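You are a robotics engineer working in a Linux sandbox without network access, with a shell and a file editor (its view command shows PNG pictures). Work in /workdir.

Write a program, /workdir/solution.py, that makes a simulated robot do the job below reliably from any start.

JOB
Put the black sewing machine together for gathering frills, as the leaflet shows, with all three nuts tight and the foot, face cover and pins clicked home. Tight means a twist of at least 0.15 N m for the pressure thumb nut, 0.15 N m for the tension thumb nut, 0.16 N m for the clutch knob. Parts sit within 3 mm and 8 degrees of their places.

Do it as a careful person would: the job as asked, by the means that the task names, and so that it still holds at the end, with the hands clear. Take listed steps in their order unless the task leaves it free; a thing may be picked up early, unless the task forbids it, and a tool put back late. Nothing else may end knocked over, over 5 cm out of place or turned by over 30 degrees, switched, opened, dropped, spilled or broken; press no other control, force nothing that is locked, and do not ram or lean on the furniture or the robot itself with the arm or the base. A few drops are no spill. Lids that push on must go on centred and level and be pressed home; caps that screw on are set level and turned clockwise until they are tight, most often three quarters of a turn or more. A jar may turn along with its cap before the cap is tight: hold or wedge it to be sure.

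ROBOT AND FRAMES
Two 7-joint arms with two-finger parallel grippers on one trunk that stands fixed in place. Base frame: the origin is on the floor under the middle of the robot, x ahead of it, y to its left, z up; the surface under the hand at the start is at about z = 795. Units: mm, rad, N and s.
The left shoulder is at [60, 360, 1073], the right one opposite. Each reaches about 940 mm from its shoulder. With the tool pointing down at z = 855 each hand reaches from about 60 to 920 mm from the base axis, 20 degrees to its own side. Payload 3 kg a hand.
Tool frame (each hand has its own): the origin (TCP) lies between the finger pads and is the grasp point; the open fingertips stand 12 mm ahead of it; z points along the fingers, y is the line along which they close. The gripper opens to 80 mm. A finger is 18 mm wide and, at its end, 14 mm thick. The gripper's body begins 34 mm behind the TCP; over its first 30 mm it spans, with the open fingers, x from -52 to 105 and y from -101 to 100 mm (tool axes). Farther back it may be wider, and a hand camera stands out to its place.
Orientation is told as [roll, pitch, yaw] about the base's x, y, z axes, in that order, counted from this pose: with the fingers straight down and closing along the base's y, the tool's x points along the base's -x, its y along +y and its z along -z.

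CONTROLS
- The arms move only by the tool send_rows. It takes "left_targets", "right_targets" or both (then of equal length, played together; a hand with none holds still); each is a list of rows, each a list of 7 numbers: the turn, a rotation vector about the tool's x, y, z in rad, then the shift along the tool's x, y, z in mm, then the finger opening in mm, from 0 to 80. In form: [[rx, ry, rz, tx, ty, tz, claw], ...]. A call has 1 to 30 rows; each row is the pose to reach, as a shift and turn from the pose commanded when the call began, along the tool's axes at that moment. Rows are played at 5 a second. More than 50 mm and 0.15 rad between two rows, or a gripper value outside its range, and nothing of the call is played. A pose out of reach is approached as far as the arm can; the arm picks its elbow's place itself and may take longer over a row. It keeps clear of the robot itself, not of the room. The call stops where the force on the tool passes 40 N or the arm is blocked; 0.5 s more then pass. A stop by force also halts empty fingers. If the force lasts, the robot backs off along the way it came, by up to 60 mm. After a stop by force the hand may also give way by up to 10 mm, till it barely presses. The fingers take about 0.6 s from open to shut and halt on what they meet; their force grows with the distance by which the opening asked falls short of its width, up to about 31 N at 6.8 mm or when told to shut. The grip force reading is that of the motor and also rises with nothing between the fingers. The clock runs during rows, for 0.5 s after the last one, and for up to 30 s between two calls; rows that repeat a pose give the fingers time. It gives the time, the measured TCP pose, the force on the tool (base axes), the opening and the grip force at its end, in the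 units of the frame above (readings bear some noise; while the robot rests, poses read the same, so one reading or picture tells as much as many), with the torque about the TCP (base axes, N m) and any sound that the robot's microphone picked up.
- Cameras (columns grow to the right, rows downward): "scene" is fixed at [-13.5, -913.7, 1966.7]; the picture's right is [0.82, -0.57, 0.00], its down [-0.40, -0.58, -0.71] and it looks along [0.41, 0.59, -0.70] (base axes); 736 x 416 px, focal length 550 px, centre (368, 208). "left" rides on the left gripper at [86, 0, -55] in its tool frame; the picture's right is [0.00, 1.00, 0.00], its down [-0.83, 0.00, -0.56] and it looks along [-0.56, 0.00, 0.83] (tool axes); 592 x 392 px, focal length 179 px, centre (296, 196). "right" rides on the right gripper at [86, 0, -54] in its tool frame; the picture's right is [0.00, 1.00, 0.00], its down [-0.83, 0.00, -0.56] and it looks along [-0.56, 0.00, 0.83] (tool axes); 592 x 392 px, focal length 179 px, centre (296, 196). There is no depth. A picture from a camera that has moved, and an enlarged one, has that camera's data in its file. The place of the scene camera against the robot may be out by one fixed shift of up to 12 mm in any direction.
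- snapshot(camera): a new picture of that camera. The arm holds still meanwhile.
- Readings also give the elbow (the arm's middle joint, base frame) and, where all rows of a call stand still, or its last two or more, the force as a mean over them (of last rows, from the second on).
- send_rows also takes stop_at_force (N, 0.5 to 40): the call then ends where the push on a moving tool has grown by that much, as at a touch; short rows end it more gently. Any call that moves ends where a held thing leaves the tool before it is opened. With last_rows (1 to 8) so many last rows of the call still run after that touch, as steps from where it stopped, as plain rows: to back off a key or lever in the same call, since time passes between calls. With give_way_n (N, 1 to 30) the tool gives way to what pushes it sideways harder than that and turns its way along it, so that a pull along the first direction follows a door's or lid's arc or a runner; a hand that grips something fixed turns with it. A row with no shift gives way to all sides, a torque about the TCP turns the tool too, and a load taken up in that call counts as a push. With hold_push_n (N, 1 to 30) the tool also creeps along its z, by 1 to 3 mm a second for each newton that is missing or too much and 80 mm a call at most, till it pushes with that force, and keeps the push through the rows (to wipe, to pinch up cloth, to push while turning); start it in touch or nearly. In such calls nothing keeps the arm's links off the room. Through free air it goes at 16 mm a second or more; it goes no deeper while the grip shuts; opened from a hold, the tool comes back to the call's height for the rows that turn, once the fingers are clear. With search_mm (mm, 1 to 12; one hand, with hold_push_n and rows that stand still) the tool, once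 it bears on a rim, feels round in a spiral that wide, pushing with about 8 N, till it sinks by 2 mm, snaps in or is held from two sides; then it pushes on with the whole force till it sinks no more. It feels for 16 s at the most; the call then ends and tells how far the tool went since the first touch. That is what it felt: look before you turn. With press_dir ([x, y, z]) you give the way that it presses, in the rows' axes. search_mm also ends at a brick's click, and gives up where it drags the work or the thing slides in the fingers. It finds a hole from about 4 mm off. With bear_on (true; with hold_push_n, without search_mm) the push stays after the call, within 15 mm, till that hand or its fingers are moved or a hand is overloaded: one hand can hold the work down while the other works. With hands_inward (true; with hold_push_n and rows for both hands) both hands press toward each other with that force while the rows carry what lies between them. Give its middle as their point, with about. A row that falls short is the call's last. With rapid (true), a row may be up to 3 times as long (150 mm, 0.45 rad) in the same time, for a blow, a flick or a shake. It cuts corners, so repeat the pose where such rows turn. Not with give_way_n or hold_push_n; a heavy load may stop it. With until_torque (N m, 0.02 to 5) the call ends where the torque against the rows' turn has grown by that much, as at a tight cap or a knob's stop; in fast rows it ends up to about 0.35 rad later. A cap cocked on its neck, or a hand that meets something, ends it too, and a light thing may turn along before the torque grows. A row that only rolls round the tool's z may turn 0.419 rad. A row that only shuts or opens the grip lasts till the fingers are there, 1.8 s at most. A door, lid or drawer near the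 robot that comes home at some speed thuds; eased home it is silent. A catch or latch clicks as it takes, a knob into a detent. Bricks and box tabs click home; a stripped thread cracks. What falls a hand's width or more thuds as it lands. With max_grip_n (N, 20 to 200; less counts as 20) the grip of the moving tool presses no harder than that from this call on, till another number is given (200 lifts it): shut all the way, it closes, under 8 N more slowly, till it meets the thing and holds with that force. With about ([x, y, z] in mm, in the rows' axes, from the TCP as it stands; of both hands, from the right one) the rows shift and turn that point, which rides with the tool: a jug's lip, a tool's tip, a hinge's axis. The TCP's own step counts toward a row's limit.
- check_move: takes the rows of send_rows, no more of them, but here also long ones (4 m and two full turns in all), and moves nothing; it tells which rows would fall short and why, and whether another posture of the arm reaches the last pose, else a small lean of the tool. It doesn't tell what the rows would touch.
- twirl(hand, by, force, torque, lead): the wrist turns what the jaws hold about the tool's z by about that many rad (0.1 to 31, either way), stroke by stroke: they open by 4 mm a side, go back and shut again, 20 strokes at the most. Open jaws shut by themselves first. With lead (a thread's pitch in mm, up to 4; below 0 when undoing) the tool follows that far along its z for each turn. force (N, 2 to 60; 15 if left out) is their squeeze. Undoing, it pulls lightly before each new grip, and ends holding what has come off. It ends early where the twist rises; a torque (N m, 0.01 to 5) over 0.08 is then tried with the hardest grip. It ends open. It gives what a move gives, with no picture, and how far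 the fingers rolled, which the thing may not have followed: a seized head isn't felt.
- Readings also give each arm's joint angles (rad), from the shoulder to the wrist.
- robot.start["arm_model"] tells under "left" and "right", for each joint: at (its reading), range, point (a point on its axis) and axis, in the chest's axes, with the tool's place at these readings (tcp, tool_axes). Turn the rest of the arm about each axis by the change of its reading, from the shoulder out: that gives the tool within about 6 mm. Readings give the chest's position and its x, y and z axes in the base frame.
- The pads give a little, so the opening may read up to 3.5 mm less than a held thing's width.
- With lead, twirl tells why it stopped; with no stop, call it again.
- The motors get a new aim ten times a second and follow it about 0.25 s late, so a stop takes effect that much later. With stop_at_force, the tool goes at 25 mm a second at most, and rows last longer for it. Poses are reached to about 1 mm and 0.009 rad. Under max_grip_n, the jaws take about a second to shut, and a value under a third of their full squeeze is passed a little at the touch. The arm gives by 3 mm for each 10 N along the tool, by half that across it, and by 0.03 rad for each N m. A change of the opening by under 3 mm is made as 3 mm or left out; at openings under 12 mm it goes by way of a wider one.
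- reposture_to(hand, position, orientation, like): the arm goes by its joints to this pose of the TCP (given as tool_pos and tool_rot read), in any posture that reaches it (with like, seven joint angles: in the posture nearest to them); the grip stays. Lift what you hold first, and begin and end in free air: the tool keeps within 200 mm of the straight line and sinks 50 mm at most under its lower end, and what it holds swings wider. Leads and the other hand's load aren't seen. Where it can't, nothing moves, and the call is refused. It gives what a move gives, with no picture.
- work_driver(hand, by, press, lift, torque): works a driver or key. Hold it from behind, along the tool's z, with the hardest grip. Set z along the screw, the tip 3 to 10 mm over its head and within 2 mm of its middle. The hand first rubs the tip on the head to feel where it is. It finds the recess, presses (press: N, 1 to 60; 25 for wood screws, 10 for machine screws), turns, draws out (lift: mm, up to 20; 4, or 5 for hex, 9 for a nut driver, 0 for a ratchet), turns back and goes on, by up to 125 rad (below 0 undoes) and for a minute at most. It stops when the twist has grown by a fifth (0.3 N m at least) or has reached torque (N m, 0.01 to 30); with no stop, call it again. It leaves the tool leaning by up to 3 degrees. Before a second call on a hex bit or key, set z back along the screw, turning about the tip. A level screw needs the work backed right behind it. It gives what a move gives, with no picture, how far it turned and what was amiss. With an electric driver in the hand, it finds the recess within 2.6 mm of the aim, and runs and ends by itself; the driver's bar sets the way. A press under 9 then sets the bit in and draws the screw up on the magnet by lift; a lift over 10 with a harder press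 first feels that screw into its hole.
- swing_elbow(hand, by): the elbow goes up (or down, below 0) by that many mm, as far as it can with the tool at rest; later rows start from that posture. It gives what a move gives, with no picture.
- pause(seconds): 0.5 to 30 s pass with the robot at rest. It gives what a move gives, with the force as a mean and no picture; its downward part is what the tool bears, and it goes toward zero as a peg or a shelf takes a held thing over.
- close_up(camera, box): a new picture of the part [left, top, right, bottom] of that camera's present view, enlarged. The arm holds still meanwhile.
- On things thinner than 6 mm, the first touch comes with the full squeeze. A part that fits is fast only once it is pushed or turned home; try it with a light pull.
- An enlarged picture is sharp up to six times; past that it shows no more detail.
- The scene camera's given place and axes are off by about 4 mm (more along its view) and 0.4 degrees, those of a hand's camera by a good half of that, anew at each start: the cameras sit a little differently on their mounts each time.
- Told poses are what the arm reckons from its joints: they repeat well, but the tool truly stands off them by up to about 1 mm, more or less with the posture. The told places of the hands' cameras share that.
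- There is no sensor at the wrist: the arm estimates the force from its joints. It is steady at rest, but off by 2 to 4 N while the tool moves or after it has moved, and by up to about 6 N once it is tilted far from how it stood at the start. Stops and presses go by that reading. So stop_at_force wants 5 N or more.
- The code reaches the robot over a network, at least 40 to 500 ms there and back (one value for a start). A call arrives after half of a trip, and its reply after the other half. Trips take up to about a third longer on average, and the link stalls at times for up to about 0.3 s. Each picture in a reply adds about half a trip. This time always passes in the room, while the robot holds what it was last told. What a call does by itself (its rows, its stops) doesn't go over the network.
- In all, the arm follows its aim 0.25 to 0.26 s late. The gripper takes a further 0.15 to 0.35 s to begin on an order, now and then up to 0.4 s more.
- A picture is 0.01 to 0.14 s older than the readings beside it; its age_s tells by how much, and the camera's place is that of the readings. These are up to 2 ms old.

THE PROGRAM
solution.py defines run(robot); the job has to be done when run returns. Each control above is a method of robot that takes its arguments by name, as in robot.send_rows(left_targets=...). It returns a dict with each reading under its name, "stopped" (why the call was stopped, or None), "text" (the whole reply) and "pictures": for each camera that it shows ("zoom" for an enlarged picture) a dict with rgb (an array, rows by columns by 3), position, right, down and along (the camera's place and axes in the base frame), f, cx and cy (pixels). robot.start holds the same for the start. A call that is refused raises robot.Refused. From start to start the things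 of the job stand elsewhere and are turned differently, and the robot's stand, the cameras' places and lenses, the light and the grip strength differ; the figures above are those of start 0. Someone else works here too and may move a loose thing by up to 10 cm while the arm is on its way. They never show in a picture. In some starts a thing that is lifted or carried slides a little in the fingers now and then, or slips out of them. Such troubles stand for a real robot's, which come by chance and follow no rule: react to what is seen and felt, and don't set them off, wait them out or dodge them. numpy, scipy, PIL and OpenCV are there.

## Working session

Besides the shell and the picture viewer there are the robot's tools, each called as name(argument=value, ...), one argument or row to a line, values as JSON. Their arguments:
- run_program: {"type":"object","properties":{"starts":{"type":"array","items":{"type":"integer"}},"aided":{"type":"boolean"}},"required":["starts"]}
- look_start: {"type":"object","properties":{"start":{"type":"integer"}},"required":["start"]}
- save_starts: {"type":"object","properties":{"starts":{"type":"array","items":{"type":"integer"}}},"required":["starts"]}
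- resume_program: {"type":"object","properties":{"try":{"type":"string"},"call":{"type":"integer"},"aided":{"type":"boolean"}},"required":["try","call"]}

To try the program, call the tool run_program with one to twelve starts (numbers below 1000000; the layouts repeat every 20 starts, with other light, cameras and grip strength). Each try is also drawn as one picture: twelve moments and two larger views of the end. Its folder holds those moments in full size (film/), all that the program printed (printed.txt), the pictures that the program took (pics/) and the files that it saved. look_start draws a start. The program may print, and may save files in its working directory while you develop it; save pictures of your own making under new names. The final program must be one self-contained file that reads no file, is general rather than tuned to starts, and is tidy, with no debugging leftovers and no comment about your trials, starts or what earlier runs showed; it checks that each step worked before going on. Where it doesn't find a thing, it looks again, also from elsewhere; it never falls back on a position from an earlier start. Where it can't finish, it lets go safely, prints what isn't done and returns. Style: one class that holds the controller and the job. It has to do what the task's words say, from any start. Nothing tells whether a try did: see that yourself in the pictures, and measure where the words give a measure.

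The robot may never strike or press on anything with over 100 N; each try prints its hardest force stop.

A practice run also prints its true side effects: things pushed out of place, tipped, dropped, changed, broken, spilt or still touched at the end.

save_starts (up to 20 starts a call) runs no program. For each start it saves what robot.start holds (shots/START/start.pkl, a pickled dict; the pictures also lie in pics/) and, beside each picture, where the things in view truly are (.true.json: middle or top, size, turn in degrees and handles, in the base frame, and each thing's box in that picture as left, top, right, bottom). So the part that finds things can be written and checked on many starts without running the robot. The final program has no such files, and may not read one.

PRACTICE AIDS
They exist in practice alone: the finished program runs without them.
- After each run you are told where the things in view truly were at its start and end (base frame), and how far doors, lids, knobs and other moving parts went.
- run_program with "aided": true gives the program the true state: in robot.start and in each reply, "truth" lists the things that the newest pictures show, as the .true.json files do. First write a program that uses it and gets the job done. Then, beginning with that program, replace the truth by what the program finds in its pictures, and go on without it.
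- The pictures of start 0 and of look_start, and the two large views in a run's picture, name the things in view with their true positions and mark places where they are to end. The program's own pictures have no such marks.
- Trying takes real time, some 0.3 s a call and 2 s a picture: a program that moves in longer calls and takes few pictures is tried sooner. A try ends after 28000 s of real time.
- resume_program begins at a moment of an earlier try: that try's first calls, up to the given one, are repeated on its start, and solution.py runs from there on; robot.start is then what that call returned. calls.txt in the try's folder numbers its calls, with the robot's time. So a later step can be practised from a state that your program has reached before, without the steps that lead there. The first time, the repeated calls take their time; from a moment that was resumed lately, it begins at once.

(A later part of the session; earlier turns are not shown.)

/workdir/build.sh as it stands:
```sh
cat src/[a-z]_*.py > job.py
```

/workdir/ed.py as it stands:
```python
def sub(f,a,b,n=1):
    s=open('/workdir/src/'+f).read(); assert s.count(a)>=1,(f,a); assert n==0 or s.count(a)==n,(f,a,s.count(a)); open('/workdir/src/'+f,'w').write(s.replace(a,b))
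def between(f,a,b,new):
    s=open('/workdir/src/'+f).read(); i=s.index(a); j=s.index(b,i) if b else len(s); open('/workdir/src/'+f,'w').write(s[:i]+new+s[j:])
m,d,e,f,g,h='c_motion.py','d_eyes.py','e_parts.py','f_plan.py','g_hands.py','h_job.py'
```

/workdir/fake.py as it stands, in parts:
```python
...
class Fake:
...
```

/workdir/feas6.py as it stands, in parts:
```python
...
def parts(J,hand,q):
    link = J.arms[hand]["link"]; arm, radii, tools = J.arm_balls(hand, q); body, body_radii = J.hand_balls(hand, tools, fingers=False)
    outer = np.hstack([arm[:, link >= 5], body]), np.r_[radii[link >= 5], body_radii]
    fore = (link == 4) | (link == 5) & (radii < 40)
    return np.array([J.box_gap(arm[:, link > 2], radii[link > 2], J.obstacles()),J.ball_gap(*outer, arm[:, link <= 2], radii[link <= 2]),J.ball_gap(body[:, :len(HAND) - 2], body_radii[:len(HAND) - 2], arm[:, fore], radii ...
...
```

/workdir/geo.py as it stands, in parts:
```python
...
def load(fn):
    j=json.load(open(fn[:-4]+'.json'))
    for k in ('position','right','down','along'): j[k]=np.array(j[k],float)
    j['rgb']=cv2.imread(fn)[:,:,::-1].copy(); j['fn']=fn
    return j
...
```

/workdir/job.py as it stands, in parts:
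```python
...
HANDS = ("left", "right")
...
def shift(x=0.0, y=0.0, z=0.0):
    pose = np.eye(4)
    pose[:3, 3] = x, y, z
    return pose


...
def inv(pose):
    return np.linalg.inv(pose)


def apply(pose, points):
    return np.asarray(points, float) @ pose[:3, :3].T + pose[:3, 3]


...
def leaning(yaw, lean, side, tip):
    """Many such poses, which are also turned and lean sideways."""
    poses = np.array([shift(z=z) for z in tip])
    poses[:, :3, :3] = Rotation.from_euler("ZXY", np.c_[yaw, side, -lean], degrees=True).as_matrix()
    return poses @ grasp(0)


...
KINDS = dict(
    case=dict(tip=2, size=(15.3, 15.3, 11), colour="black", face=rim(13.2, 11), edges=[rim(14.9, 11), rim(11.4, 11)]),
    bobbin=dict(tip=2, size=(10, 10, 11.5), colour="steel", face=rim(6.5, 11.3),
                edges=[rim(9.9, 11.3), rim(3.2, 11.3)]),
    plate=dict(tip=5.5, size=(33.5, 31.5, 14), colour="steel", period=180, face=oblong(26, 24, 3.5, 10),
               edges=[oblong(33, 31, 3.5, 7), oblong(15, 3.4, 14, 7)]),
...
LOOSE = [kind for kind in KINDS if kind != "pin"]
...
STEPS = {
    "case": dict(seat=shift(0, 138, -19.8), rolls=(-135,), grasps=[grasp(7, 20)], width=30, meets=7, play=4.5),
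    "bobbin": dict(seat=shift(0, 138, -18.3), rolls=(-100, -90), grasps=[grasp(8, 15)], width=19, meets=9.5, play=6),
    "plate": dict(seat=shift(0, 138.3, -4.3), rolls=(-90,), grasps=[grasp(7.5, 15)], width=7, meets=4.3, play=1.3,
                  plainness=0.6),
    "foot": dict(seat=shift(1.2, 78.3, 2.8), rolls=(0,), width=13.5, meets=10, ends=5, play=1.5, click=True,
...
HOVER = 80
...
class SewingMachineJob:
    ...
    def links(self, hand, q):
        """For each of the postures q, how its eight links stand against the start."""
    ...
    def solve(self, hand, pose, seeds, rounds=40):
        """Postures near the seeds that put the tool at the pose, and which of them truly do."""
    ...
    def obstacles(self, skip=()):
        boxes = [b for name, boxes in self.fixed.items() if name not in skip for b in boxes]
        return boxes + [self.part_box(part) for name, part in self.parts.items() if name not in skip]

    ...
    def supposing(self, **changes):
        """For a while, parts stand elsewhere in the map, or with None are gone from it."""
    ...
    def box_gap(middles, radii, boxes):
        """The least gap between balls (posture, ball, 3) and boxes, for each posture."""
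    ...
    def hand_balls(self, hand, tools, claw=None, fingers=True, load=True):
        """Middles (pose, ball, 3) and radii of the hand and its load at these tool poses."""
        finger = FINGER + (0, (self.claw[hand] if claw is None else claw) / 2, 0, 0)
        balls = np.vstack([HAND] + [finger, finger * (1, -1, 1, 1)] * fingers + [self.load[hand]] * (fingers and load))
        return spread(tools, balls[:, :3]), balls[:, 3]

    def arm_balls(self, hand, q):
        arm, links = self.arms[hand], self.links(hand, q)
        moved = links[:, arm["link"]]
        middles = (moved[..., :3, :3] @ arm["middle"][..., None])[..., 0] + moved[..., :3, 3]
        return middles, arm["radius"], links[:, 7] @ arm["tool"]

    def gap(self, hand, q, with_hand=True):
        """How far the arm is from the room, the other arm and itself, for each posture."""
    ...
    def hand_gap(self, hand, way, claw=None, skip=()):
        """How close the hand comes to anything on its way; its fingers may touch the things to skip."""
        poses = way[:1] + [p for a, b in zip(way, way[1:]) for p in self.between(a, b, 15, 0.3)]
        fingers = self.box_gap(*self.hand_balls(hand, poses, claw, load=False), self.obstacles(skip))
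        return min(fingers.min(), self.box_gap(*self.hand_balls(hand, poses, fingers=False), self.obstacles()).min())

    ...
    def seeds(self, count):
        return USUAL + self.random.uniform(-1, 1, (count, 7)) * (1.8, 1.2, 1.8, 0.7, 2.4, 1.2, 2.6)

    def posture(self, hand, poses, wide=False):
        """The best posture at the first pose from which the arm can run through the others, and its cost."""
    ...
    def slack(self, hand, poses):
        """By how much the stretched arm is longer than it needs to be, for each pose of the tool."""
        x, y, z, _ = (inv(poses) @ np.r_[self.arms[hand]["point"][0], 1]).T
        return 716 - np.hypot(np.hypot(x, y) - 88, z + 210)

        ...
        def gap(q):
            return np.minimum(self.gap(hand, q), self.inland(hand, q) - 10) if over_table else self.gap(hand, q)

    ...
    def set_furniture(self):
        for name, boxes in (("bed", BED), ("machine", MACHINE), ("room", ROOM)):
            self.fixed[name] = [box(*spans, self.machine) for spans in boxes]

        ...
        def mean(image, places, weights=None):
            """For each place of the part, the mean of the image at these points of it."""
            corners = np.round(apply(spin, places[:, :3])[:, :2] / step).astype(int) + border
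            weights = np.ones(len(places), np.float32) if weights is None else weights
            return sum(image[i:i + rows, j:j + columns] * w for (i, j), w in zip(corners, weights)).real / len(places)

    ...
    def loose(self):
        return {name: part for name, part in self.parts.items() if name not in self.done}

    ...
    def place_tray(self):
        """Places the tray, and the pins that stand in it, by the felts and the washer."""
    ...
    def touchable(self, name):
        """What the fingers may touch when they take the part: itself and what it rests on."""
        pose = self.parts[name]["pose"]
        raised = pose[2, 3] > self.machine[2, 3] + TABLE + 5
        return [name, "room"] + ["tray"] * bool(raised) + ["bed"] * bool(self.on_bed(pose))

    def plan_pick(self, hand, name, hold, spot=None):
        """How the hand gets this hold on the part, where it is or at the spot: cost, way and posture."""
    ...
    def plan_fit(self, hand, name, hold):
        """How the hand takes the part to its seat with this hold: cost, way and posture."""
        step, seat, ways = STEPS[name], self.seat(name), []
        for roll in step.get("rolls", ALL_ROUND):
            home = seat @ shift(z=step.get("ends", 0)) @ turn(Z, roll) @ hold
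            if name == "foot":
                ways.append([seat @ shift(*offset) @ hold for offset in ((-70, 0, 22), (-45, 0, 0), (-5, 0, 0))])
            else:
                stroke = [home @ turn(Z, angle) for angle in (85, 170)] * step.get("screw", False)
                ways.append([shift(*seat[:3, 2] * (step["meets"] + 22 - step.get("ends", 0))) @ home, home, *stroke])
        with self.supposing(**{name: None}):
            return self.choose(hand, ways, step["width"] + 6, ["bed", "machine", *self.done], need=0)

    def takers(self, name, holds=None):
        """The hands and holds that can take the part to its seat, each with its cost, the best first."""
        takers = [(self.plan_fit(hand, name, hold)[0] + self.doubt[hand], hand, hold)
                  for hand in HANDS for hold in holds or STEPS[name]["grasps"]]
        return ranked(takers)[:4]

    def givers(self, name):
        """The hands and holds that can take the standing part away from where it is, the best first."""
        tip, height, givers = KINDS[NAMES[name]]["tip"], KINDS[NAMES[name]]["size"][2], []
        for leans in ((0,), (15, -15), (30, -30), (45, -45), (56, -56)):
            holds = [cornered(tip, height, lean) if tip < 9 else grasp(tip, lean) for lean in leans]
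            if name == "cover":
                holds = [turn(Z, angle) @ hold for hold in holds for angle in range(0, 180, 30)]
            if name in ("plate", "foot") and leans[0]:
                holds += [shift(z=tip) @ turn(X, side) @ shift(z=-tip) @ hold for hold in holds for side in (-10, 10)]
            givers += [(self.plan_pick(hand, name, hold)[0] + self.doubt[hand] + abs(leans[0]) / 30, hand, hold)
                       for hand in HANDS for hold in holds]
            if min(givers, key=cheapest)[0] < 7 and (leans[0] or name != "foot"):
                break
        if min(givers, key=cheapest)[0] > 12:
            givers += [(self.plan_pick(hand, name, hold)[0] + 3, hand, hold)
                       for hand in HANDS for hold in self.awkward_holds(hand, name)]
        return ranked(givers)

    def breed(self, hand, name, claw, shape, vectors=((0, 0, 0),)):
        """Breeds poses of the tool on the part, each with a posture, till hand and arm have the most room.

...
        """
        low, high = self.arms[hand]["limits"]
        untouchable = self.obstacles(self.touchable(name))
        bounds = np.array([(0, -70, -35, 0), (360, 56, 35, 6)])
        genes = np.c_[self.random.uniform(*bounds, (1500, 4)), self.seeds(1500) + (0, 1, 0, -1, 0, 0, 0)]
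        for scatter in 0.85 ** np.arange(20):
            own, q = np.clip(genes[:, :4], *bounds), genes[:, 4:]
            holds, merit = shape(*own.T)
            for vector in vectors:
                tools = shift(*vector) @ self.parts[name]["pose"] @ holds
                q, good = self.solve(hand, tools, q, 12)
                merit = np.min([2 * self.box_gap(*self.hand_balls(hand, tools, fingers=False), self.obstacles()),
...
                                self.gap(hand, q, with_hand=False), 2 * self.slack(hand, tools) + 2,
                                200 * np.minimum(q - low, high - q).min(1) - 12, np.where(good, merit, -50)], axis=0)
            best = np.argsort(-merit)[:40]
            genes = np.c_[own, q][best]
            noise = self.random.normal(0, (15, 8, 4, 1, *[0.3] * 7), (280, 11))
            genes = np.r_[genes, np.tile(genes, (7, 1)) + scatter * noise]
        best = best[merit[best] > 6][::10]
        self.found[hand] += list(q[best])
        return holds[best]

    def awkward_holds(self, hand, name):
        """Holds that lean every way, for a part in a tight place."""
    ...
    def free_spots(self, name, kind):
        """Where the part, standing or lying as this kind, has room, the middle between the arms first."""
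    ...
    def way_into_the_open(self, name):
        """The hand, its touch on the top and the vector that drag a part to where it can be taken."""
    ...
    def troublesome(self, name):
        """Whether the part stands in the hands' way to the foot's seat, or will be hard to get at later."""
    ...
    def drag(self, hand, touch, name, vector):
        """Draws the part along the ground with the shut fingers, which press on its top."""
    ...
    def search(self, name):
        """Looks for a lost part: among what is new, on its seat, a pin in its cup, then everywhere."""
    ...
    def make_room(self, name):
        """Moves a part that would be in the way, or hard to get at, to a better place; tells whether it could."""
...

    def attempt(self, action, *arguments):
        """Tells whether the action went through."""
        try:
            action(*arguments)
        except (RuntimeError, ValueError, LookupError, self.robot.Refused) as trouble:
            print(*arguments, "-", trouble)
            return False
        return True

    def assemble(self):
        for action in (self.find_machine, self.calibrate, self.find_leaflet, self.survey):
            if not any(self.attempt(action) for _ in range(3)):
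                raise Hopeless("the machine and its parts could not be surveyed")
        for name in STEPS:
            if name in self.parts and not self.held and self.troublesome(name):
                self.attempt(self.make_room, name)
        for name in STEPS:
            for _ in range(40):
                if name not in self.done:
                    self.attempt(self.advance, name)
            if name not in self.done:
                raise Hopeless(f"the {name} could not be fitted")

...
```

```bash
cd /workdir; cat > t_e5.py <<'EOF'
from fake import *
import time,sys
np.set_printoptions(precision=2,suppress=True,linewidth=200)
run='034_start279'; hand=sys.argv[1]; name='reel 2'
F=Fake(19); J=F.J; J.__dict__.update(pickle.load(open(f'runs/{run}/map.pkl','rb'))); J.place_tray(); J.set_furniture()
print({n:apply(inv(J.machine),p['pose'][:3,3]).round().tolist() for n,p in J.parts.items() if n[:4] in('reel','pres')}, [ (apply(inv(J.machine),b[0][:3,3]).round(),b[1]) for b in J.fixed['leaflet']])
self=J; model,half=KINDS['reel'],15.2; height=42
def shape(yaw, lean, side, rise):
    across, along = np.sin(np.radians(np.abs((side, lean))))
    tip = np.maximum((half + 13) * across + 7 * along + .5, height - 18) + rise
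    holds = leaning(yaw, lean, side, tip); bite = height - tip - half * across
    return holds, np.minimum(6 * bite - 12, 25 - np.maximum(abs(side) / 3, abs(side) - 2))
claw=44
low, high = self.arms[hand]["limits"]; untouchable = self.obstacles(self.touchable(name))
for rep in range(2):
  bounds = np.array([(0, -80, -35, 0), (360, 70, 35, 10)])
  genes = np.c_[self.random.uniform(*bounds, (2500, 4)), self.seeds(2500) + (0, 1, 0, -1, 0, 0, 0)]
  for scatter in 0.88 ** np.arange(30):
    own, q = np.clip(genes[:, :4], *bounds), genes[:, 4:]
    holds, m0 = shape(*own.T)
    tools = self.parts[name]["pose"] @ holds
    q, good = self.solve(hand, tools, q, 12)
    M = np.array([2 * self.box_gap(*self.hand_balls(hand, tools, fingers=False), self.obstacles()),
                    3 * self.box_gap(*self.hand_balls(hand, tools, claw), untouchable),
                    self.gap(hand, q, with_hand=False), 2 * self.slack(hand, tools) + 2,
                    200 * np.minimum(q - low, high - q).min(1) - 12, np.where(good, m0, -50)]); merit=M.min(0)
    best = np.argsort(-merit)[:40]
    genes = np.c_[own, q][best]
    noise = self.random.normal(0, (15, 8, 4, 1, *[0.3] * 7), (280, 11))
    g0=genes[0].copy(); genes = np.r_[genes, np.tile(genes, (7, 1)) + scatter * noise]
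  print(hand,g0,M[:,best[0]])
  arm,rad,_=J.arm_balls(hand,g0[4:]); 
  for n,bs in J.fixed.items():
      for i,b in enumerate(bs):
          gp=[J.box_gap(arm[:,k:k+1],rad[k],[b])[0] for k in range(len(rad))]
          k=int(np.argmin(gp))
          if gp[k]<15 and J.arms[hand]['link'][k]>2: print('  ',n,i,'ball',k,'link',J.arms[hand]['link'][k],round(gp[k],1),apply(inv(J.machine),arm[0,k]).round())
EOF
(timeout 250 python3 t_e5.py left > o1.txt & timeout 250 python3 t_e5.py right > o2.txt; wait); cat o1.txt o2.txt
```

```text
{'reel 1': [-138.0, -154.0, -60.0], 'reel 2': [195.0, -50.0, -60.0], 'pressure_nut': [164.0, -243.0, -60.0]} [(array([ 342., -360.,   65.]), array([ 20., 216., 154.])), (array([ 465., -365.,   40.]), array([ 85., 216., 100.]))]
left [107.44 -68.58  16.18   9.98   0.13   1.39   0.26   0.83   1.25   0.91   1.36] [10.82 17.73 10.77 32.71 55.18 10.73]
   machine 0 ball 15 link 5 10.8 [ 38. 140. 212.]
left [107.84 -68.67  15.88  10.     0.13   1.38   0.26   0.84   1.27   0.91   1.34] [10.69 16.09 10.55 35.29 56.98 11.05]
   machine 0 ball 15 link 5 10.5 [ 38. 139. 213.]
{'reel 1': [-138.0, -154.0, -60.0], 'reel 2': [195.0, -50.0, -60.0], 'pressure_nut': [164.0, -243.0, -60.0]} [(array([ 342., -360.,   65.]), array([ 20., 216., 154.])), (array([ 465., -365.,   40.]), array([ 85., 216., 100.]))]
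right [255.15 -63.55 -10.66   9.9    0.3    1.5    0.03   0.59   1.32   0.95   1.45] [ 6.77 10.15  6.75  6.77 33.58 16.34]
   machine 8 ball 17 link 5 6.7 [  83. -218.   95.]
right [254.96 -62.85 -10.85   8.79   0.29   1.51   0.07   0.58   1.27   0.94   1.47] [ 6.28  9.42  6.16  6.07 32.51 16.15]
   machine 6 ball 16 link 5 14.4 [  59. -208.  184.]
   machine 8 ball 17 link 5 6.2 [  82. -217.   95.]
```

View /workdir/runs/034_start279/film.png

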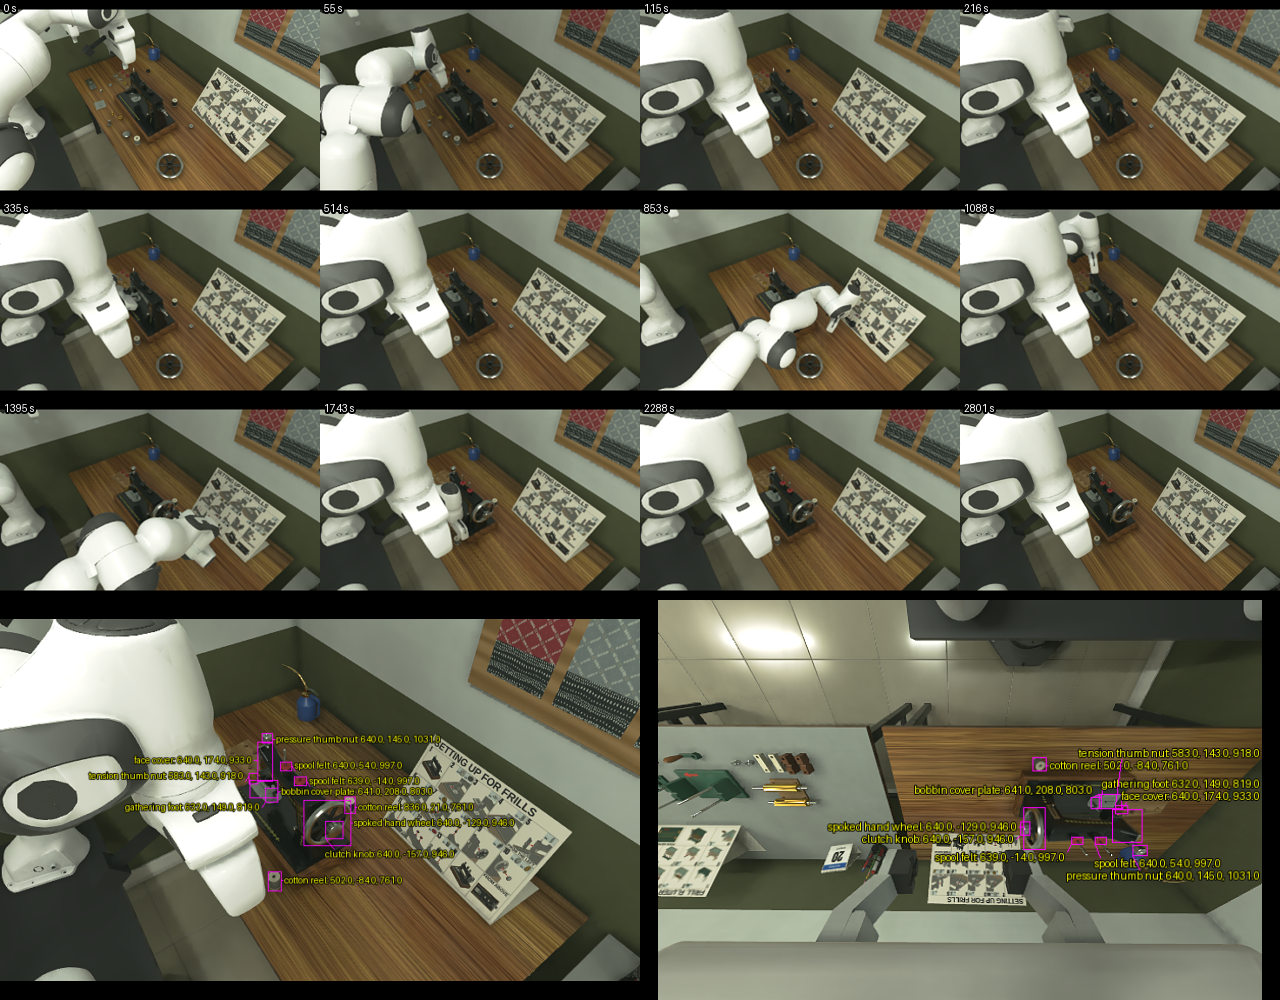

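```bash
cd /workdir; grep -h "reel\|relay" runs/028_start259/trace.txt runs/*_start199/trace.txt | head -12 | cut -c1-160; cat > t_e6.py <<'EOF'
from fake import *
import time,sys
np.set_printoptions(precision=2,suppress=True,linewidth=200)
run='034_start279'; name='reel 2'
for seed in range(int(sys.argv[1]),4,2):
    F=Fake(19); J=F.J; J.__dict__.update(pickle.load(open(f'runs/{run}/map.pkl','rb'))); J.place_tray(); J.set_furniture(); J.random=np.random.default_rng(seed)
    t=time.time()
    for hand in HANDS:
        H=J.awkward_holds(hand,name)
        out=[]
        for hold in H:
            tool=J.parts[name]['pose']@hold
            out.append((round(hold[2,2],2),round(J.hand_gap(hand,[shift(z=HOVER)@tool,tool],44,J.touchable(name)),1),round(J.slack(hand,shift(z=HOVER)@tool)),round(J.posture(hand,[shift(z=HOVER)@tool,tool])[1],1),round(J.plan_pick(hand,name,hold)[0],1)))
        print(seed,hand,np.array(out).tolist(),round(time.time()-t),flush=True)
EOF
(timeout 250 python3 t_e6.py 0 > o1.txt & timeout 250 python3 t_e6.py 1 > o2.txt; wait); cat o1.txt o2.txt
```

```text
#83 134s make_room reel 2
#94 183s pick reel 2 l lean68 [195.1, -49.9, -60.3] [0.80 0.5 12d] [0.90 0.2 16d] o 29.4
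#116 215s    put reel 2 [-191.1, -238.5, -60.3] [0.40 10.0 0d]
#754 1689s pick reel 1 l lean0 [-138.0, -154.2, -60.3] [0.93 0.3 21d] [0.87 0.4 33d] o 44.7
#754 1689s !! advance reel 1 RuntimeError this is the lighter reel
#769 1711s pick reel 1 l lean0 [-191.1, -238.5, -60.3] [0.96 0.4 0d] [0.88 0.5 34d] o 30.0
#779 1731s    fit reel 1 l free(0.5 -0.1 4.0|2 -1 2) free(0.6 0.0 0.2|0 -0 9) free(0.1 0.1 65.2|2 -0 -2)
#793 1749s pick reel 2 l lean0 [-137.9, -154.5, -60.3] [0.93 0.1 21d] [0.87 0.3 34d] o 30.0
#804 1770s    fit reel 2 l free(-0.6 -0.5 4.1|1 -1 2) free(-0.4 -0.6 0.2|0 1 7) free(-0.6 0.3 65.7|2 -0 1)
#86 142s make_room reel 2
#98 190s pick reel 2 l lean69 [196.6, -50.5, -60.3] [0.89 2.0 12d] [0.92 0.5 14d] o 31.2
#124 226s    put reel 2 [-197.9, -237.8, -60.3] [0.47 4.1 0d]
0 left [[-0.38, 3.9, 35.0, 10.4, 10.7], [-0.38, 3.9, 32.0, 5.7, 7.3], [-0.39, 4.0, 33.0, 6.2, 8.7], [-0.37, 3.6, 38.0, 10.5, 13.3]] 4
0 right [] 7
2 left [[-0.38, 4.0, 32.0, 4.6, 7.2], [-0.38, 3.8, 37.0, 9.4, 12.0], [-0.38, 3.7, 35.0, 7.5, 10.1], [-0.38, 3.7, 23.0, 4.9, 7.6]] 4
2 right [] 7
1 left [[-0.38, 4.0, 38.0, 10.9, 13.6], [-0.38, 3.9, 33.0, 6.2, 7.7], [-0.38, 3.7, 38.0, 10.5, 13.2], [-0.38, 3.7, 32.0, 4.8, 7.5]] 4
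1 right [] 7
3 left [[-0.38, 3.9, 36.0, 9.7, 11.2], [-0.38, 3.8, 38.0, 10.8, 13.5], [-0.38, 3.5, 37.0, 9.9, 12.1], [-0.38, 3.7, 34.0, 6.7, 9.1]] 4
3 right [] 7
```

```bash
cd /workdir; cat > t_e7.py <<'EOF'
from fake import *
import time,sys
np.set_printoptions(precision=2,suppress=True,linewidth=200)
run='034_start279'; name='reel 2'
for seed in range(int(sys.argv[1]),4,2):
    F=Fake(19); J=F.J; J.__dict__.update(pickle.load(open(f'runs/{run}/map.pkl','rb'))); J.place_tray(); J.set_furniture(); J.random=np.random.default_rng(seed)
    t=time.time()
    with J.supposing(**dict.fromkeys(J.loose())): takers=J.takers(name)
    G=J.givers(name); print(seed,[(round(c,1),h) for c,h,_ in takers],[(round(c,1),h,round(x[2,2],2)) for c,h,x in G],round(time.time()-t),flush=True)
    for spot in J.free_spots(name,'reel'):
        print('  ',apply(inv(J.machine),spot['pose'][:3,3]).round(),[round(J.plan_pick(h,name,x,spot)[0],1) for c,h,x in takers],[round(J.plan_pick(h,name,x,spot)[0],1) for c,h,x in G[:4]],flush=True)
    break
EOF
(timeout 250 python3 t_e7.py 0 > o1.txt & timeout 250 python3 t_e7.py 1 > o2.txt; wait); cat o1.txt o2.txt | sed 's/np.float64//g'
```

```text
0 [((0.3), 'right'), ((0.6), 'left')] [] 9
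   [-200. -235.  -60.] [(0.5), (0.7)] []
   [ 100. -335.  -60.] [(1.3), inf] []
   [200. -60. -60.] [inf, inf] []
   [200.  15. -60.] [inf, inf] []
   [-200. -510.  -60.] [(0.7), inf] []
   [200.  90. -60.] [inf, inf] []
   [-125. -235.  -60.] [(0.4), (0.8)] []
   [ 100. -410.  -60.] [(0.5), inf] []
   [-200. -310.  -60.] [(0.5), (0.8)] []
   [-125. -535.  -60.] [(0.4), inf] []
1 [((0.3), 'right'), ((0.6), 'left')] [((10.7), 'left', (-0.38)), ((15.4), 'left', (-0.38)), ((16.0), 'left', (-0.38)), ((16.1), 'left', (-0.38))] 9
   [-200. -235.  -60.] [(0.5), (0.7)] [(2.9), (2.9), (2.8), (2.8)]
   [ 100. -335.  -60.] [(1.3), inf] [inf, inf, inf, inf]
   [200. -60. -60.] [inf, inf] [(17.5), (16.3), (16.8), (16.7)]
   [200.  15. -60.] [inf, inf] [(5.0), (5.4), (5.4), (5.3)]
   [-200. -510.  -60.] [(0.7), inf] [(4.0), (3.9), (3.8), (3.8)]
   [200.  90. -60.] [inf, inf] [(5.4), (5.9), (5.9), (5.7)]
   [-125. -235.  -60.] [(0.4), (0.8)] [(3.7), (3.7), (3.7), (3.6)]
   [ 100. -410.  -60.] [(0.5), inf] [inf, inf, inf, inf]
   [-200. -310.  -60.] [(0.5), (0.8)] [(2.9), (2.9), (2.9), (2.8)]
   [-125. -535.  -60.] [(0.4), inf] [inf, inf, inf, inf]
```

```bash
cd /workdir; cat > p15.py <<'EOF'
from ed import *
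between(f,'        bounds = np.array([(0, -70','        best = best[merit[best] > 6]','''        bounds = np.array([(0, -71, -35, 0), (360, 56, 35, 10)])
        genes = np.c_[self.random.uniform(*bounds, (2000, 4)), self.seeds(2000) + (0, 1, 0, -1, 0, 0, 0)]
        for scatter in 0.88 ** np.arange(24):
            own, q = np.clip(genes[:, :4], *bounds), genes[:, 4:]
            holds, merit = shape(*own.T)
            for vector in vectors:
                tools = shift(*vector) @ self.parts[name]["pose"] @ holds
                q, good = self.solve(hand, tools, q, 12)
                merit = np.min([2 * self.box_gap(*self.hand_balls(hand, tools, fingers=False), self.obstacles()),
                                3 * self.box_gap(*self.hand_balls(hand, tools, claw), untouchable),
                                self.gap(hand, q, with_hand=False), 2 * self.slack(hand, tools) + 2,
                                200 * np.minimum(q - low, high - q).min(1) - 12, np.where(good, merit, -200)], axis=0)
            order = np.argsort(-merit)
            sector = (own[order, 0] % 360 // 45)[:, None] == np.arange(8)
            best = order[sector.cumsum(0)[sector] <= (5 if scatter > 0.25 else 40)][:40]
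            genes = np.tile(np.c_[own, q][best], (8, 1))
            genes[len(best):] += scatter * self.random.normal(0, (15, 10, 6, 2, *[0.3] * 7), (7 * len(best), 11))
''')
sub(f,'''        Shape makes such poses, and their merit, of a yaw, two leans and a rise. They need room at each vector's end.
''','''        Shape makes such poses, and their merit, of a yaw, two leans and a rise. They need room at each vector's end.
        At first the best of each sector of yaw live on, so that no side of the part is given up too soon.
''')
EOF
python3 p15.py; sh build.sh; cat > t_e8.py <<'EOF'
from fake import *
import time,sys
np.set_printoptions(precision=2,suppress=True,linewidth=200)
for run,k,name,hand in (('034_start279',19,'reel 2','left'),('034_start283',3,'bobbin','left'),('034_start283',3,'reel 2','right'))[int(sys.argv[1]):int(sys.argv[2])]:
  for seed in range(8):
    F=Fake(k); J=F.J; J.__dict__.update(pickle.load(open(f'runs/{run}/map.pkl','rb'))); J.place_tray(); J.set_furniture(); J.random=np.random.default_rng(seed)
    t=time.time(); H=J.awkward_holds(hand,name)
    print(name,seed,[(round(x[2,2],2),round(J.plan_pick(hand,name,x)[0],1)) for x in H],round(time.time()-t),flush=True)
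EOF
(timeout 250 python3 t_e8.py 0 1 > o1.txt & timeout 250 python3 t_e8.py 1 3 > o2.txt; wait); cat o1.txt o2.txt | sed 's/np.float64//g'
```

```text
reel 2 0 [((-0.36), (6.4)), ((-0.35), (6.5)), ((-0.35), (6.6)), ((-0.36), (6.7))] 5
reel 2 1 [] 4
reel 2 2 [((-0.36), (6.5)), ((-0.36), (10.6)), ((-0.36), (8.3)), ((-0.36), (10.1))] 5
reel 2 3 [((-0.35), (10.6)), ((-0.35), (10.4)), ((-0.35), (7.4)), ((-0.35), (8.2))] 5
reel 2 4 [((-0.35), (6.6)), ((-0.35), (6.7)), ((-0.35), (12.1)), ((-0.35), (12.2))] 5
reel 2 5 [((-0.35), (7.6)), ((-0.36), (11.1)), ((-0.36), (9.1)), ((-0.35), (6.9))] 5
reel 2 6 [((-0.35), (6.5)), ((-0.35), (6.5)), ((-0.36), (9.5)), ((-0.35), (8.9))] 5
reel 2 7 [((-0.36), (6.8)), ((-0.36), (6.9)), ((-0.36), (8.7)), ((-0.36), (7.5))] 5
bobbin 0 [] 4
bobbin 1 [] 4
bobbin 2 [] 4
bobbin 3 [] 4
bobbin 4 [] 4
bobbin 5 [] 4
bobbin 6 [] 4
bobbin 7 [] 4
reel 2 0 [((-0.79), (4.6)), ((-0.79), (4.7)), ((-0.79), (4.5)), ((-0.79), (4.3))] 5
reel 2 1 [((-0.79), (4.4)), ((-0.79), (4.6)), ((-0.79), (4.5)), ((-0.78), (4.5))] 5
reel 2 2 [((-0.79), (4.5)), ((-0.78), (4.6)), ((-0.79), (4.6)), ((-0.8), (4.3))] 5
reel 2 3 [((-0.79), (4.6)), ((-0.8), (4.3)), ((-0.8), (4.3)), ((-0.79), (4.4))] 5
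reel 2 4 [((-0.79), (4.5)), ((-0.78), (4.7)), ((-0.79), (4.5)), ((-0.78), (4.7))] 5
reel 2 5 [((-0.79), (4.6)), ((-0.8), (4.6)), ((-0.8), (4.7)), ((-0.79), (4.5))] 5
reel 2 6 [((-0.78), (4.6)), ((-0.78), (4.7)), ((-0.78), (4.5)), ((-0.79), (4.6))] 5
reel 2 7 [((-0.78), (4.4)), ((-0.8), (4.6)), ((-0.78), (4.5)), ((-0.79), (4.6))] 5
```

```bash
cd /workdir; cat > p16.py <<'EOF'
from ed import *
sub(f,'''        if min(givers, key=cheapest)[0] > 12:
            givers += [(self.plan_pick(hand, name, hold)[0] + 3, hand, hold)
                       for hand in HANDS for hold in self.awkward_holds(hand, name)]
''','''        for bar in (12, 18, 18):
            if min(givers, key=cheapest)[0] > bar:
                givers += [(self.plan_pick(hand, name, hold)[0] + 3, hand, hold)
                           for hand in HANDS for hold in self.awkward_holds(hand, name)]
''')
sub(f,'''        if name == "foot":
            return False
        hold, seat''','''        if self.parts[name]["kind"] not in LOOSE or name == "foot":
            return False
        hold, seat''')
sub(h,'''        for name in STEPS:
            if name in self.parts and not self.held and self.troublesome(name):
                self.attempt(self.make_room, name)
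''','''        for name in [name for name in STEPS if name in self.parts]:
            for _ in range(3):
                if self.held or name not in self.parts:
                    self.attempt(self.advance, name)
                if self.held or name not in self.parts or not self.troublesome(name):
                    break
                self.attempt(self.bring_out, name)
''')
sub(h,'''    def attempt(self, action''','''    def bring_out(self, name):
        """Gets a part out of its troublesome place while the machine is still bare."""
        if not self.make_room(name) and (way := self.way_into_the_open(name)):
            self.drag(*way)

    def attempt(self, action''')
EOF
python3 p16.py; sh build.sh; cat > t_e9.py <<'EOF'
from fake import *
import glob,re,sys,collections
np.set_printoptions(precision=2,suppress=True,linewidth=200)
S=collections.defaultdict(list)
for d in sorted(glob.glob('runs/03[34]_*')):
    k=int(d.split('start')[1]); J=Fake(k).J; M=pickle.load(open(d+'/map.pkl','rb'))['machine']; f=open(d+'/log.pkl','rb'); L=[]
    while True:
        try: L.append(pickle.load(f))
        except EOFError: break
    T=[l.split() for l in open(d+'/trace.txt') if l[0]=='#']
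    for a,b in zip(T,T[1:]):
        if a[2]=='pick' and b[2] in('fit','put'):
            name=a[3]; hand='left' if 'l' in a[4:6] else 'right'; n0,n1=int(a[0][1:]),int(b[0][1:])
            R=[x for x in L if n0<=x[0]<=n1]; Q=[R[0][3][hand+'_joint angles']]; t0=R[0][3]['time']; t1=t0
            for x in R[1:]:
                if x[1]=='reposture_to' and x[2]['hand']==hand: Q.append(x[3][hand+'_joint angles']); t1=x[3]['time']
                elif len(Q)>1: break
            if len(Q)<2: continue
            q=np.vstack([np.linspace(u,v,20) for u,v in zip(Q,Q[1:])]); P=inv(M)@J.links(hand,q)[:,7]@J.arms[hand]['tool']
            ds=np.linalg.norm(np.diff(P[:,:3,3],axis=0),axis=1); tilt=np.degrees(np.arccos(np.clip((P[:,:3,:3]@P[0,2,:3])[:,2],-1,1)))[1:]; p=P[1:,:3,3]
            over=(abs(p[:,0])<110)&(abs(p[:,1])<200)
            S[name+' '+b[2]].append((ds.sum(),np.linalg.norm(p[-1]-p[0]),p[:,2].max(),p[-1,2],(p[:,2]*ds).sum()/ds.sum(),ds[tilt>45].sum(),ds[over].sum(),ds[(p[:,0]>30)&(abs(p[:,1])<300)].sum(),t1-t0))
print('len direct zmax zend zmean tilted over behind time')
for k,v in S.items(): print(f'{k:18s}',len(v),np.mean(v,0).round().astype(int),np.max(v,0)[[0,2]].round().astype(int))
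EOF
python3 t_e9.py
```

```text
len direct zmax zend zmean tilted over behind time
bobbin fit         16 [362 265  92  33  61   0 148  81   5] [955 313]
plate fit          19 [433 262 132  41  85   0 196 157   6] [1722  554]
foot put           14 [146 133 108 104  78   8  66   0   3] [315 110]
foot fit           16 [217 118  86  47  54  38  84   0   6] [880 248]
cover fit          18 [380 286 139 133  64 197 101  11  12] [699 188]
disc put           10 [912 611 276  32 177   0 381 438   8] [1093  422]
disc fit           31 [539 336 202 118 123 331 215  54  14] [1609  335]
short_spring fit   15 [353 235 128 118  66 223 114   9  11] [785 266]
tension_nut fit    15 [521 303 169 118  99 302 169  66  15] [1339  372]
long_spring fit    15 [387 341 288 277 180   0 241  20   5] [504 344]
pressure_nut fit   15 [397 334 294 275 185   0 248  22   5] [486 325]
wheel put          2 [1067  626  371   50  234    0  425  365   13] [1260  421]
wheel fit          15 [399 233 185 147 110 207  34  85  13] [1447  515]
washer put         15 [732 449 249  32 161   0 257 282   8] [1146  438]
washer fit         13 [541 302 244 147 158 288 101  41  12] [923 331]
knob fit           13 [537 275 244 147 154 284  79   0  14] [891 330]
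pin fit            25 [438 384 290 275 210   0 262 359   6] [498 327]
felt fit           26 [522 464 287 276 184   0 261 383   5] [611 326]
reel fit           24 [495 386 324 301 226   0 197 212   5] [687 351]
case fit           15 [448 249 130  28  70   0 207 114   8] [1072  378]
reel put           6 [498 250 212  52 144   6  49 123   8] [725 308]
short_spring put   4 [414 155 155  35  85   0  92   0   5] [1250  513]
long_spring put    6 [735 309 278  39 172  30 220 216   8] [1368  512]
pressure_nut put   7 [688 336 257  37 152   0 126 186   8] [956 398]
tension_nut put    4 [457 285 171  36 106   0 142 113   5] [766 330]
bobbin put         1 [459 423  63  34  46   0   0   0   5] [459  63]
plate put          3 [1485  355  420   41  269 1028   81  643   16] [3806 1154]
knob put           2 [932 417 330  36 206 141 338   0  17] [996 330]
pin put            1 [482 334 235  84 168   0 177 147   7] [482 235]
felt put           1 [496 371 176  33 115   0   0 127   6] [496 176]
```

```bash
cd /workdir; cat > t_e10.py <<'EOF'
import glob,re,numpy as np
rows=[]
for f in sorted(glob.glob('runs/0[23]*/trace.txt')):
    L=open(f).read().split('\n')
    for i,l in enumerate(L):
        m=re.search(r'== dropped (.*) (\[.*\])',l)
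        if not m: continue
        name,p=m[1],eval(m[2]); rest=L[i+1:]; j=next((k for k,x in enumerate(rest) if '== RESULT' in x),None)
        if j is None: continue
        fs=[re.search(r'found (.*) (\[.*\]) ([0-9.]+)',x) for x in rest[:j]]; fs=[(q[1],np.round(eval(q[2])[:2]).astype(int).tolist()) for q in fs if q]
        rows.append((name[:8],p[2],f[5:17],np.round(p).astype(int).tolist(),rest[j].split('RESULT '+name)[1].split()[0],fs[-1:] ))
for r in sorted(rows): print(r[0],r[2],*r[3:])
EOF
python3 t_e10.py
```

```text
bobbin 030_start241 [11, 326, -12] True [('lying bobbin', [3, 316])]
bobbin 024_start200 [-136, -110, 4] True [('lying bobbin', [-179, -99])]
bobbin 024_start202 [-38, -334, 18] True [('lying bobbin', [-39, -319])]
bobbin 024_start212 [-167, 175, 33] True [('bobbin', [59, 305])]
bobbin 024_start204 [-115, 230, 35] True [('bobbin', [-150, 283])]
case 031_start230 [127, 259, 2] True [('case', [188, 308])]
disc 1 030_start247 [-76, 114, 62] True [('disc', [-122, 68])]
foot 024_start204 [-201, 416, -17] True [('lying foot 1', [-202, 345])]
foot 024_start217 [-27, -587, -2] True [('foot', [-25, -545])]
foot 024_start212 [-17, -291, 4] True [('lying foot -1', [78, 474])]
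foot 024_start200 [-123, -12, 14] True [('lying foot 1', [-160, -41])]
foot 024_start217 [-179, -192, 16] True [('lying foot 0', [-214, -225])]
foot 024_start200 [92, -392, 29] True [('lying foot 1', [88, -521])]
foot 024_start207 [-127, 167, 29] False [('lying foot -1', [12, 166])]
knob 031_start252 [-92, -292, 26] True [('knob', [-115, -253])]
long_spr 024_start202 [94, -360, -4] False [('lying long_spring', [-17, 159])]
long_spr 024_start200 [-135, -10, 0] False [('lying long_spring', [-17, 160])]
long_spr 024_start217 [-44, -560, 22] True [('long_spring', [-29, -557])]
long_spr 024_start204 [-137, -135, 32] False [('lying long_spring', [20, 164])]
long_spr 024_start207 [201, 79, 37] False [('lying long_spring', [20, 166])]
pin 1 024_start204 [-168, 348, -15] True [('lying pin', [-195, 318])]
pin 1 024_start212 [-136, 206, -5] False [('lying pin', [199, -415])]
pin 1 024_start207 [-200, -264, 5] True [('lying pin', [-198, -281])]
pin 1 024_start217 [-188, -597, 6] True [('lying pin', [-180, -589])]
pin 1 024_start202 [61, -299, 9] False [('lying pin', [236, -204])]
pin 1 024_start200 [-145, -234, 34] True [('lying pin', [77, -414])]
pin 1 031_start252 [95, 43, 172] False [('pin', [207, 208])]
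pin 1 031_start230 [79, 91, 174] False [('lying pin', [13, 54])]
pin 1 030_start243 [65, 60, 198] True [('lying pin', [74, 23])]
pin 1 031_start247 [11, 1, 211] False [('pin', [-155, 221])]
pin 1 031_start241 [8, -8, 218] True [('lying pin', [195, 118])]
pin 1 030_start247 [12, 0, 218] LOST [('pin', [75, 280])]
pin 1 030_start241 [8, -7, 226] True [('lying pin', [337, 56])]
pin 1 031_start256 [31, 60, 232] False [('pin', [-221, -42])]
pin 1 031_start231 [16, 11, 233] True [('lying pin', [-136, 120])]
pin 1 030_start256 [61, 62, 242] LOST [('lying pin', [-14, 65])]
pin 1 030_start231 [19, 7, 247] LOST [('pin', [143, 262])]
pin 1 030_start252 [104, 47, 261] LOST [('lying pin', [121, 119])]
pin 2 024_start204 [259, 154, -31] False [('lying pin', [-2, 105])]
pin 2 024_start200 [107, -441, -25] False [('lying pin', [164, -436])]
pin 2 024_start217 [201, -126, -24] False [('lying pin', [-1, 176])]
pin 2 024_start202 [-93, -110, 51] False [('lying pin', [211, -555])]
pin 2 031_start231 [88, 101, 91] False [('pin', [-46, 67])]
pin 2 031_start252 [177, 82, 93] True [('pin', [175, 82])]
pin 2 030_start231 [106, 108, 136] True [('lying pin', [244, -4])]
pin 2 031_start241 [69, 31, 177] True [('lying pin', [65, -7])]
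pin 2 031_start230 [74, 16, 187] False [('lying pin', [13, 54])]
pin 2 030_start241 [65, 24, 195] False [('lying pin', [-257, -132])]
pin 2 030_start247 [43, -24, 210] True [('lying pin', [74, -41])]
pin 2 031_start247 [40, -30, 210] False [('pin', [-20, -6])]
pin 2 030_start256 [60, 20, 214] LOST [('lying pin', [66, 10])]
pin 2 031_start256 [62, 21, 216] True [('lying pin', [62, 61])]
pin 2 030_start243 [-148, -50, 230] LOST [('pin', [-201, -109])]
pressure 024_start204 [-202, 408, -15] True [('pressure_nut', [-203, 421])]
pressure 024_start207 [174, -25, -1] True [('pressure_nut', [175, 11])]
pressure 024_start200 [-133, -110, 4] True [('pressure_nut', [-184, -111])]
pressure 024_start212 [-187, 402, 13] True [('pressure_nut', [-157, 370])]
pressure 024_start217 [-9, -559, 42] True [('lying pressure_nut', [-63, -560])]
pressure 024_start202 [-36, -335, 46] True [('pressure_nut', [-114, -335])]
reel 1 024_start217 [-94, -285, 0] False [('reel', [-5, 138])]
reel 1 024_start204 [-235, -410, 15] True [('lying reel', [-227, -411])]
reel 1 024_start202 [-235, -559, 25] True [('lying reel', [-143, -508])]
reel 1 024_start200 [25, -460, 32] True [('lying reel', [20, -535])]
reel 1 024_start207 [-200, -246, 39] False [('reel', [-32, 155])]
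reel 1 031_start241 [51, -28, 233] False [('reel', [-19, 131])]
reel 1 030_start241 [55, -35, 245] True [('reel', [423, 273])]
short_sp 024_start202 [-200, -422, -4] False [('lying short_spring', [-200, -415])]
short_sp 024_start204 [199, 101, 6] True [('short_spring', [203, 130])]
short_sp 024_start212 [-189, 404, 50] False [('lying short_spring', [-259, -411])]
short_sp 024_start217 [50, -547, 57] True [('short_spring', [53, -649])]
short_sp 030_start231 [-116, -29, 70] False [('lying short_spring', [2, -241])]
short_sp 031_start252 [-46, 87, 222] True [('lying short_spring', [-86, 342])]
short_sp 031_start231 [-35, -34, 314] False [('lying short_spring', [-43, -76])]
tension_ 024_start217 [-160, -560, -18] True [('tension_nut', [-173, -559])]
tension_ 024_start212 [-186, 378, 3] True [('tension_nut', [-190, 325])]
tension_ 031_start256 [-136, -7, 16] False [('lying tension_nut', [9, -236])]
tension_ 024_start204 [-215, -410, 16] True [('tension_nut', [-173, -411])]
tension_ 024_start207 [200, 52, 35] True [('tension_nut', [200, 40])]
```

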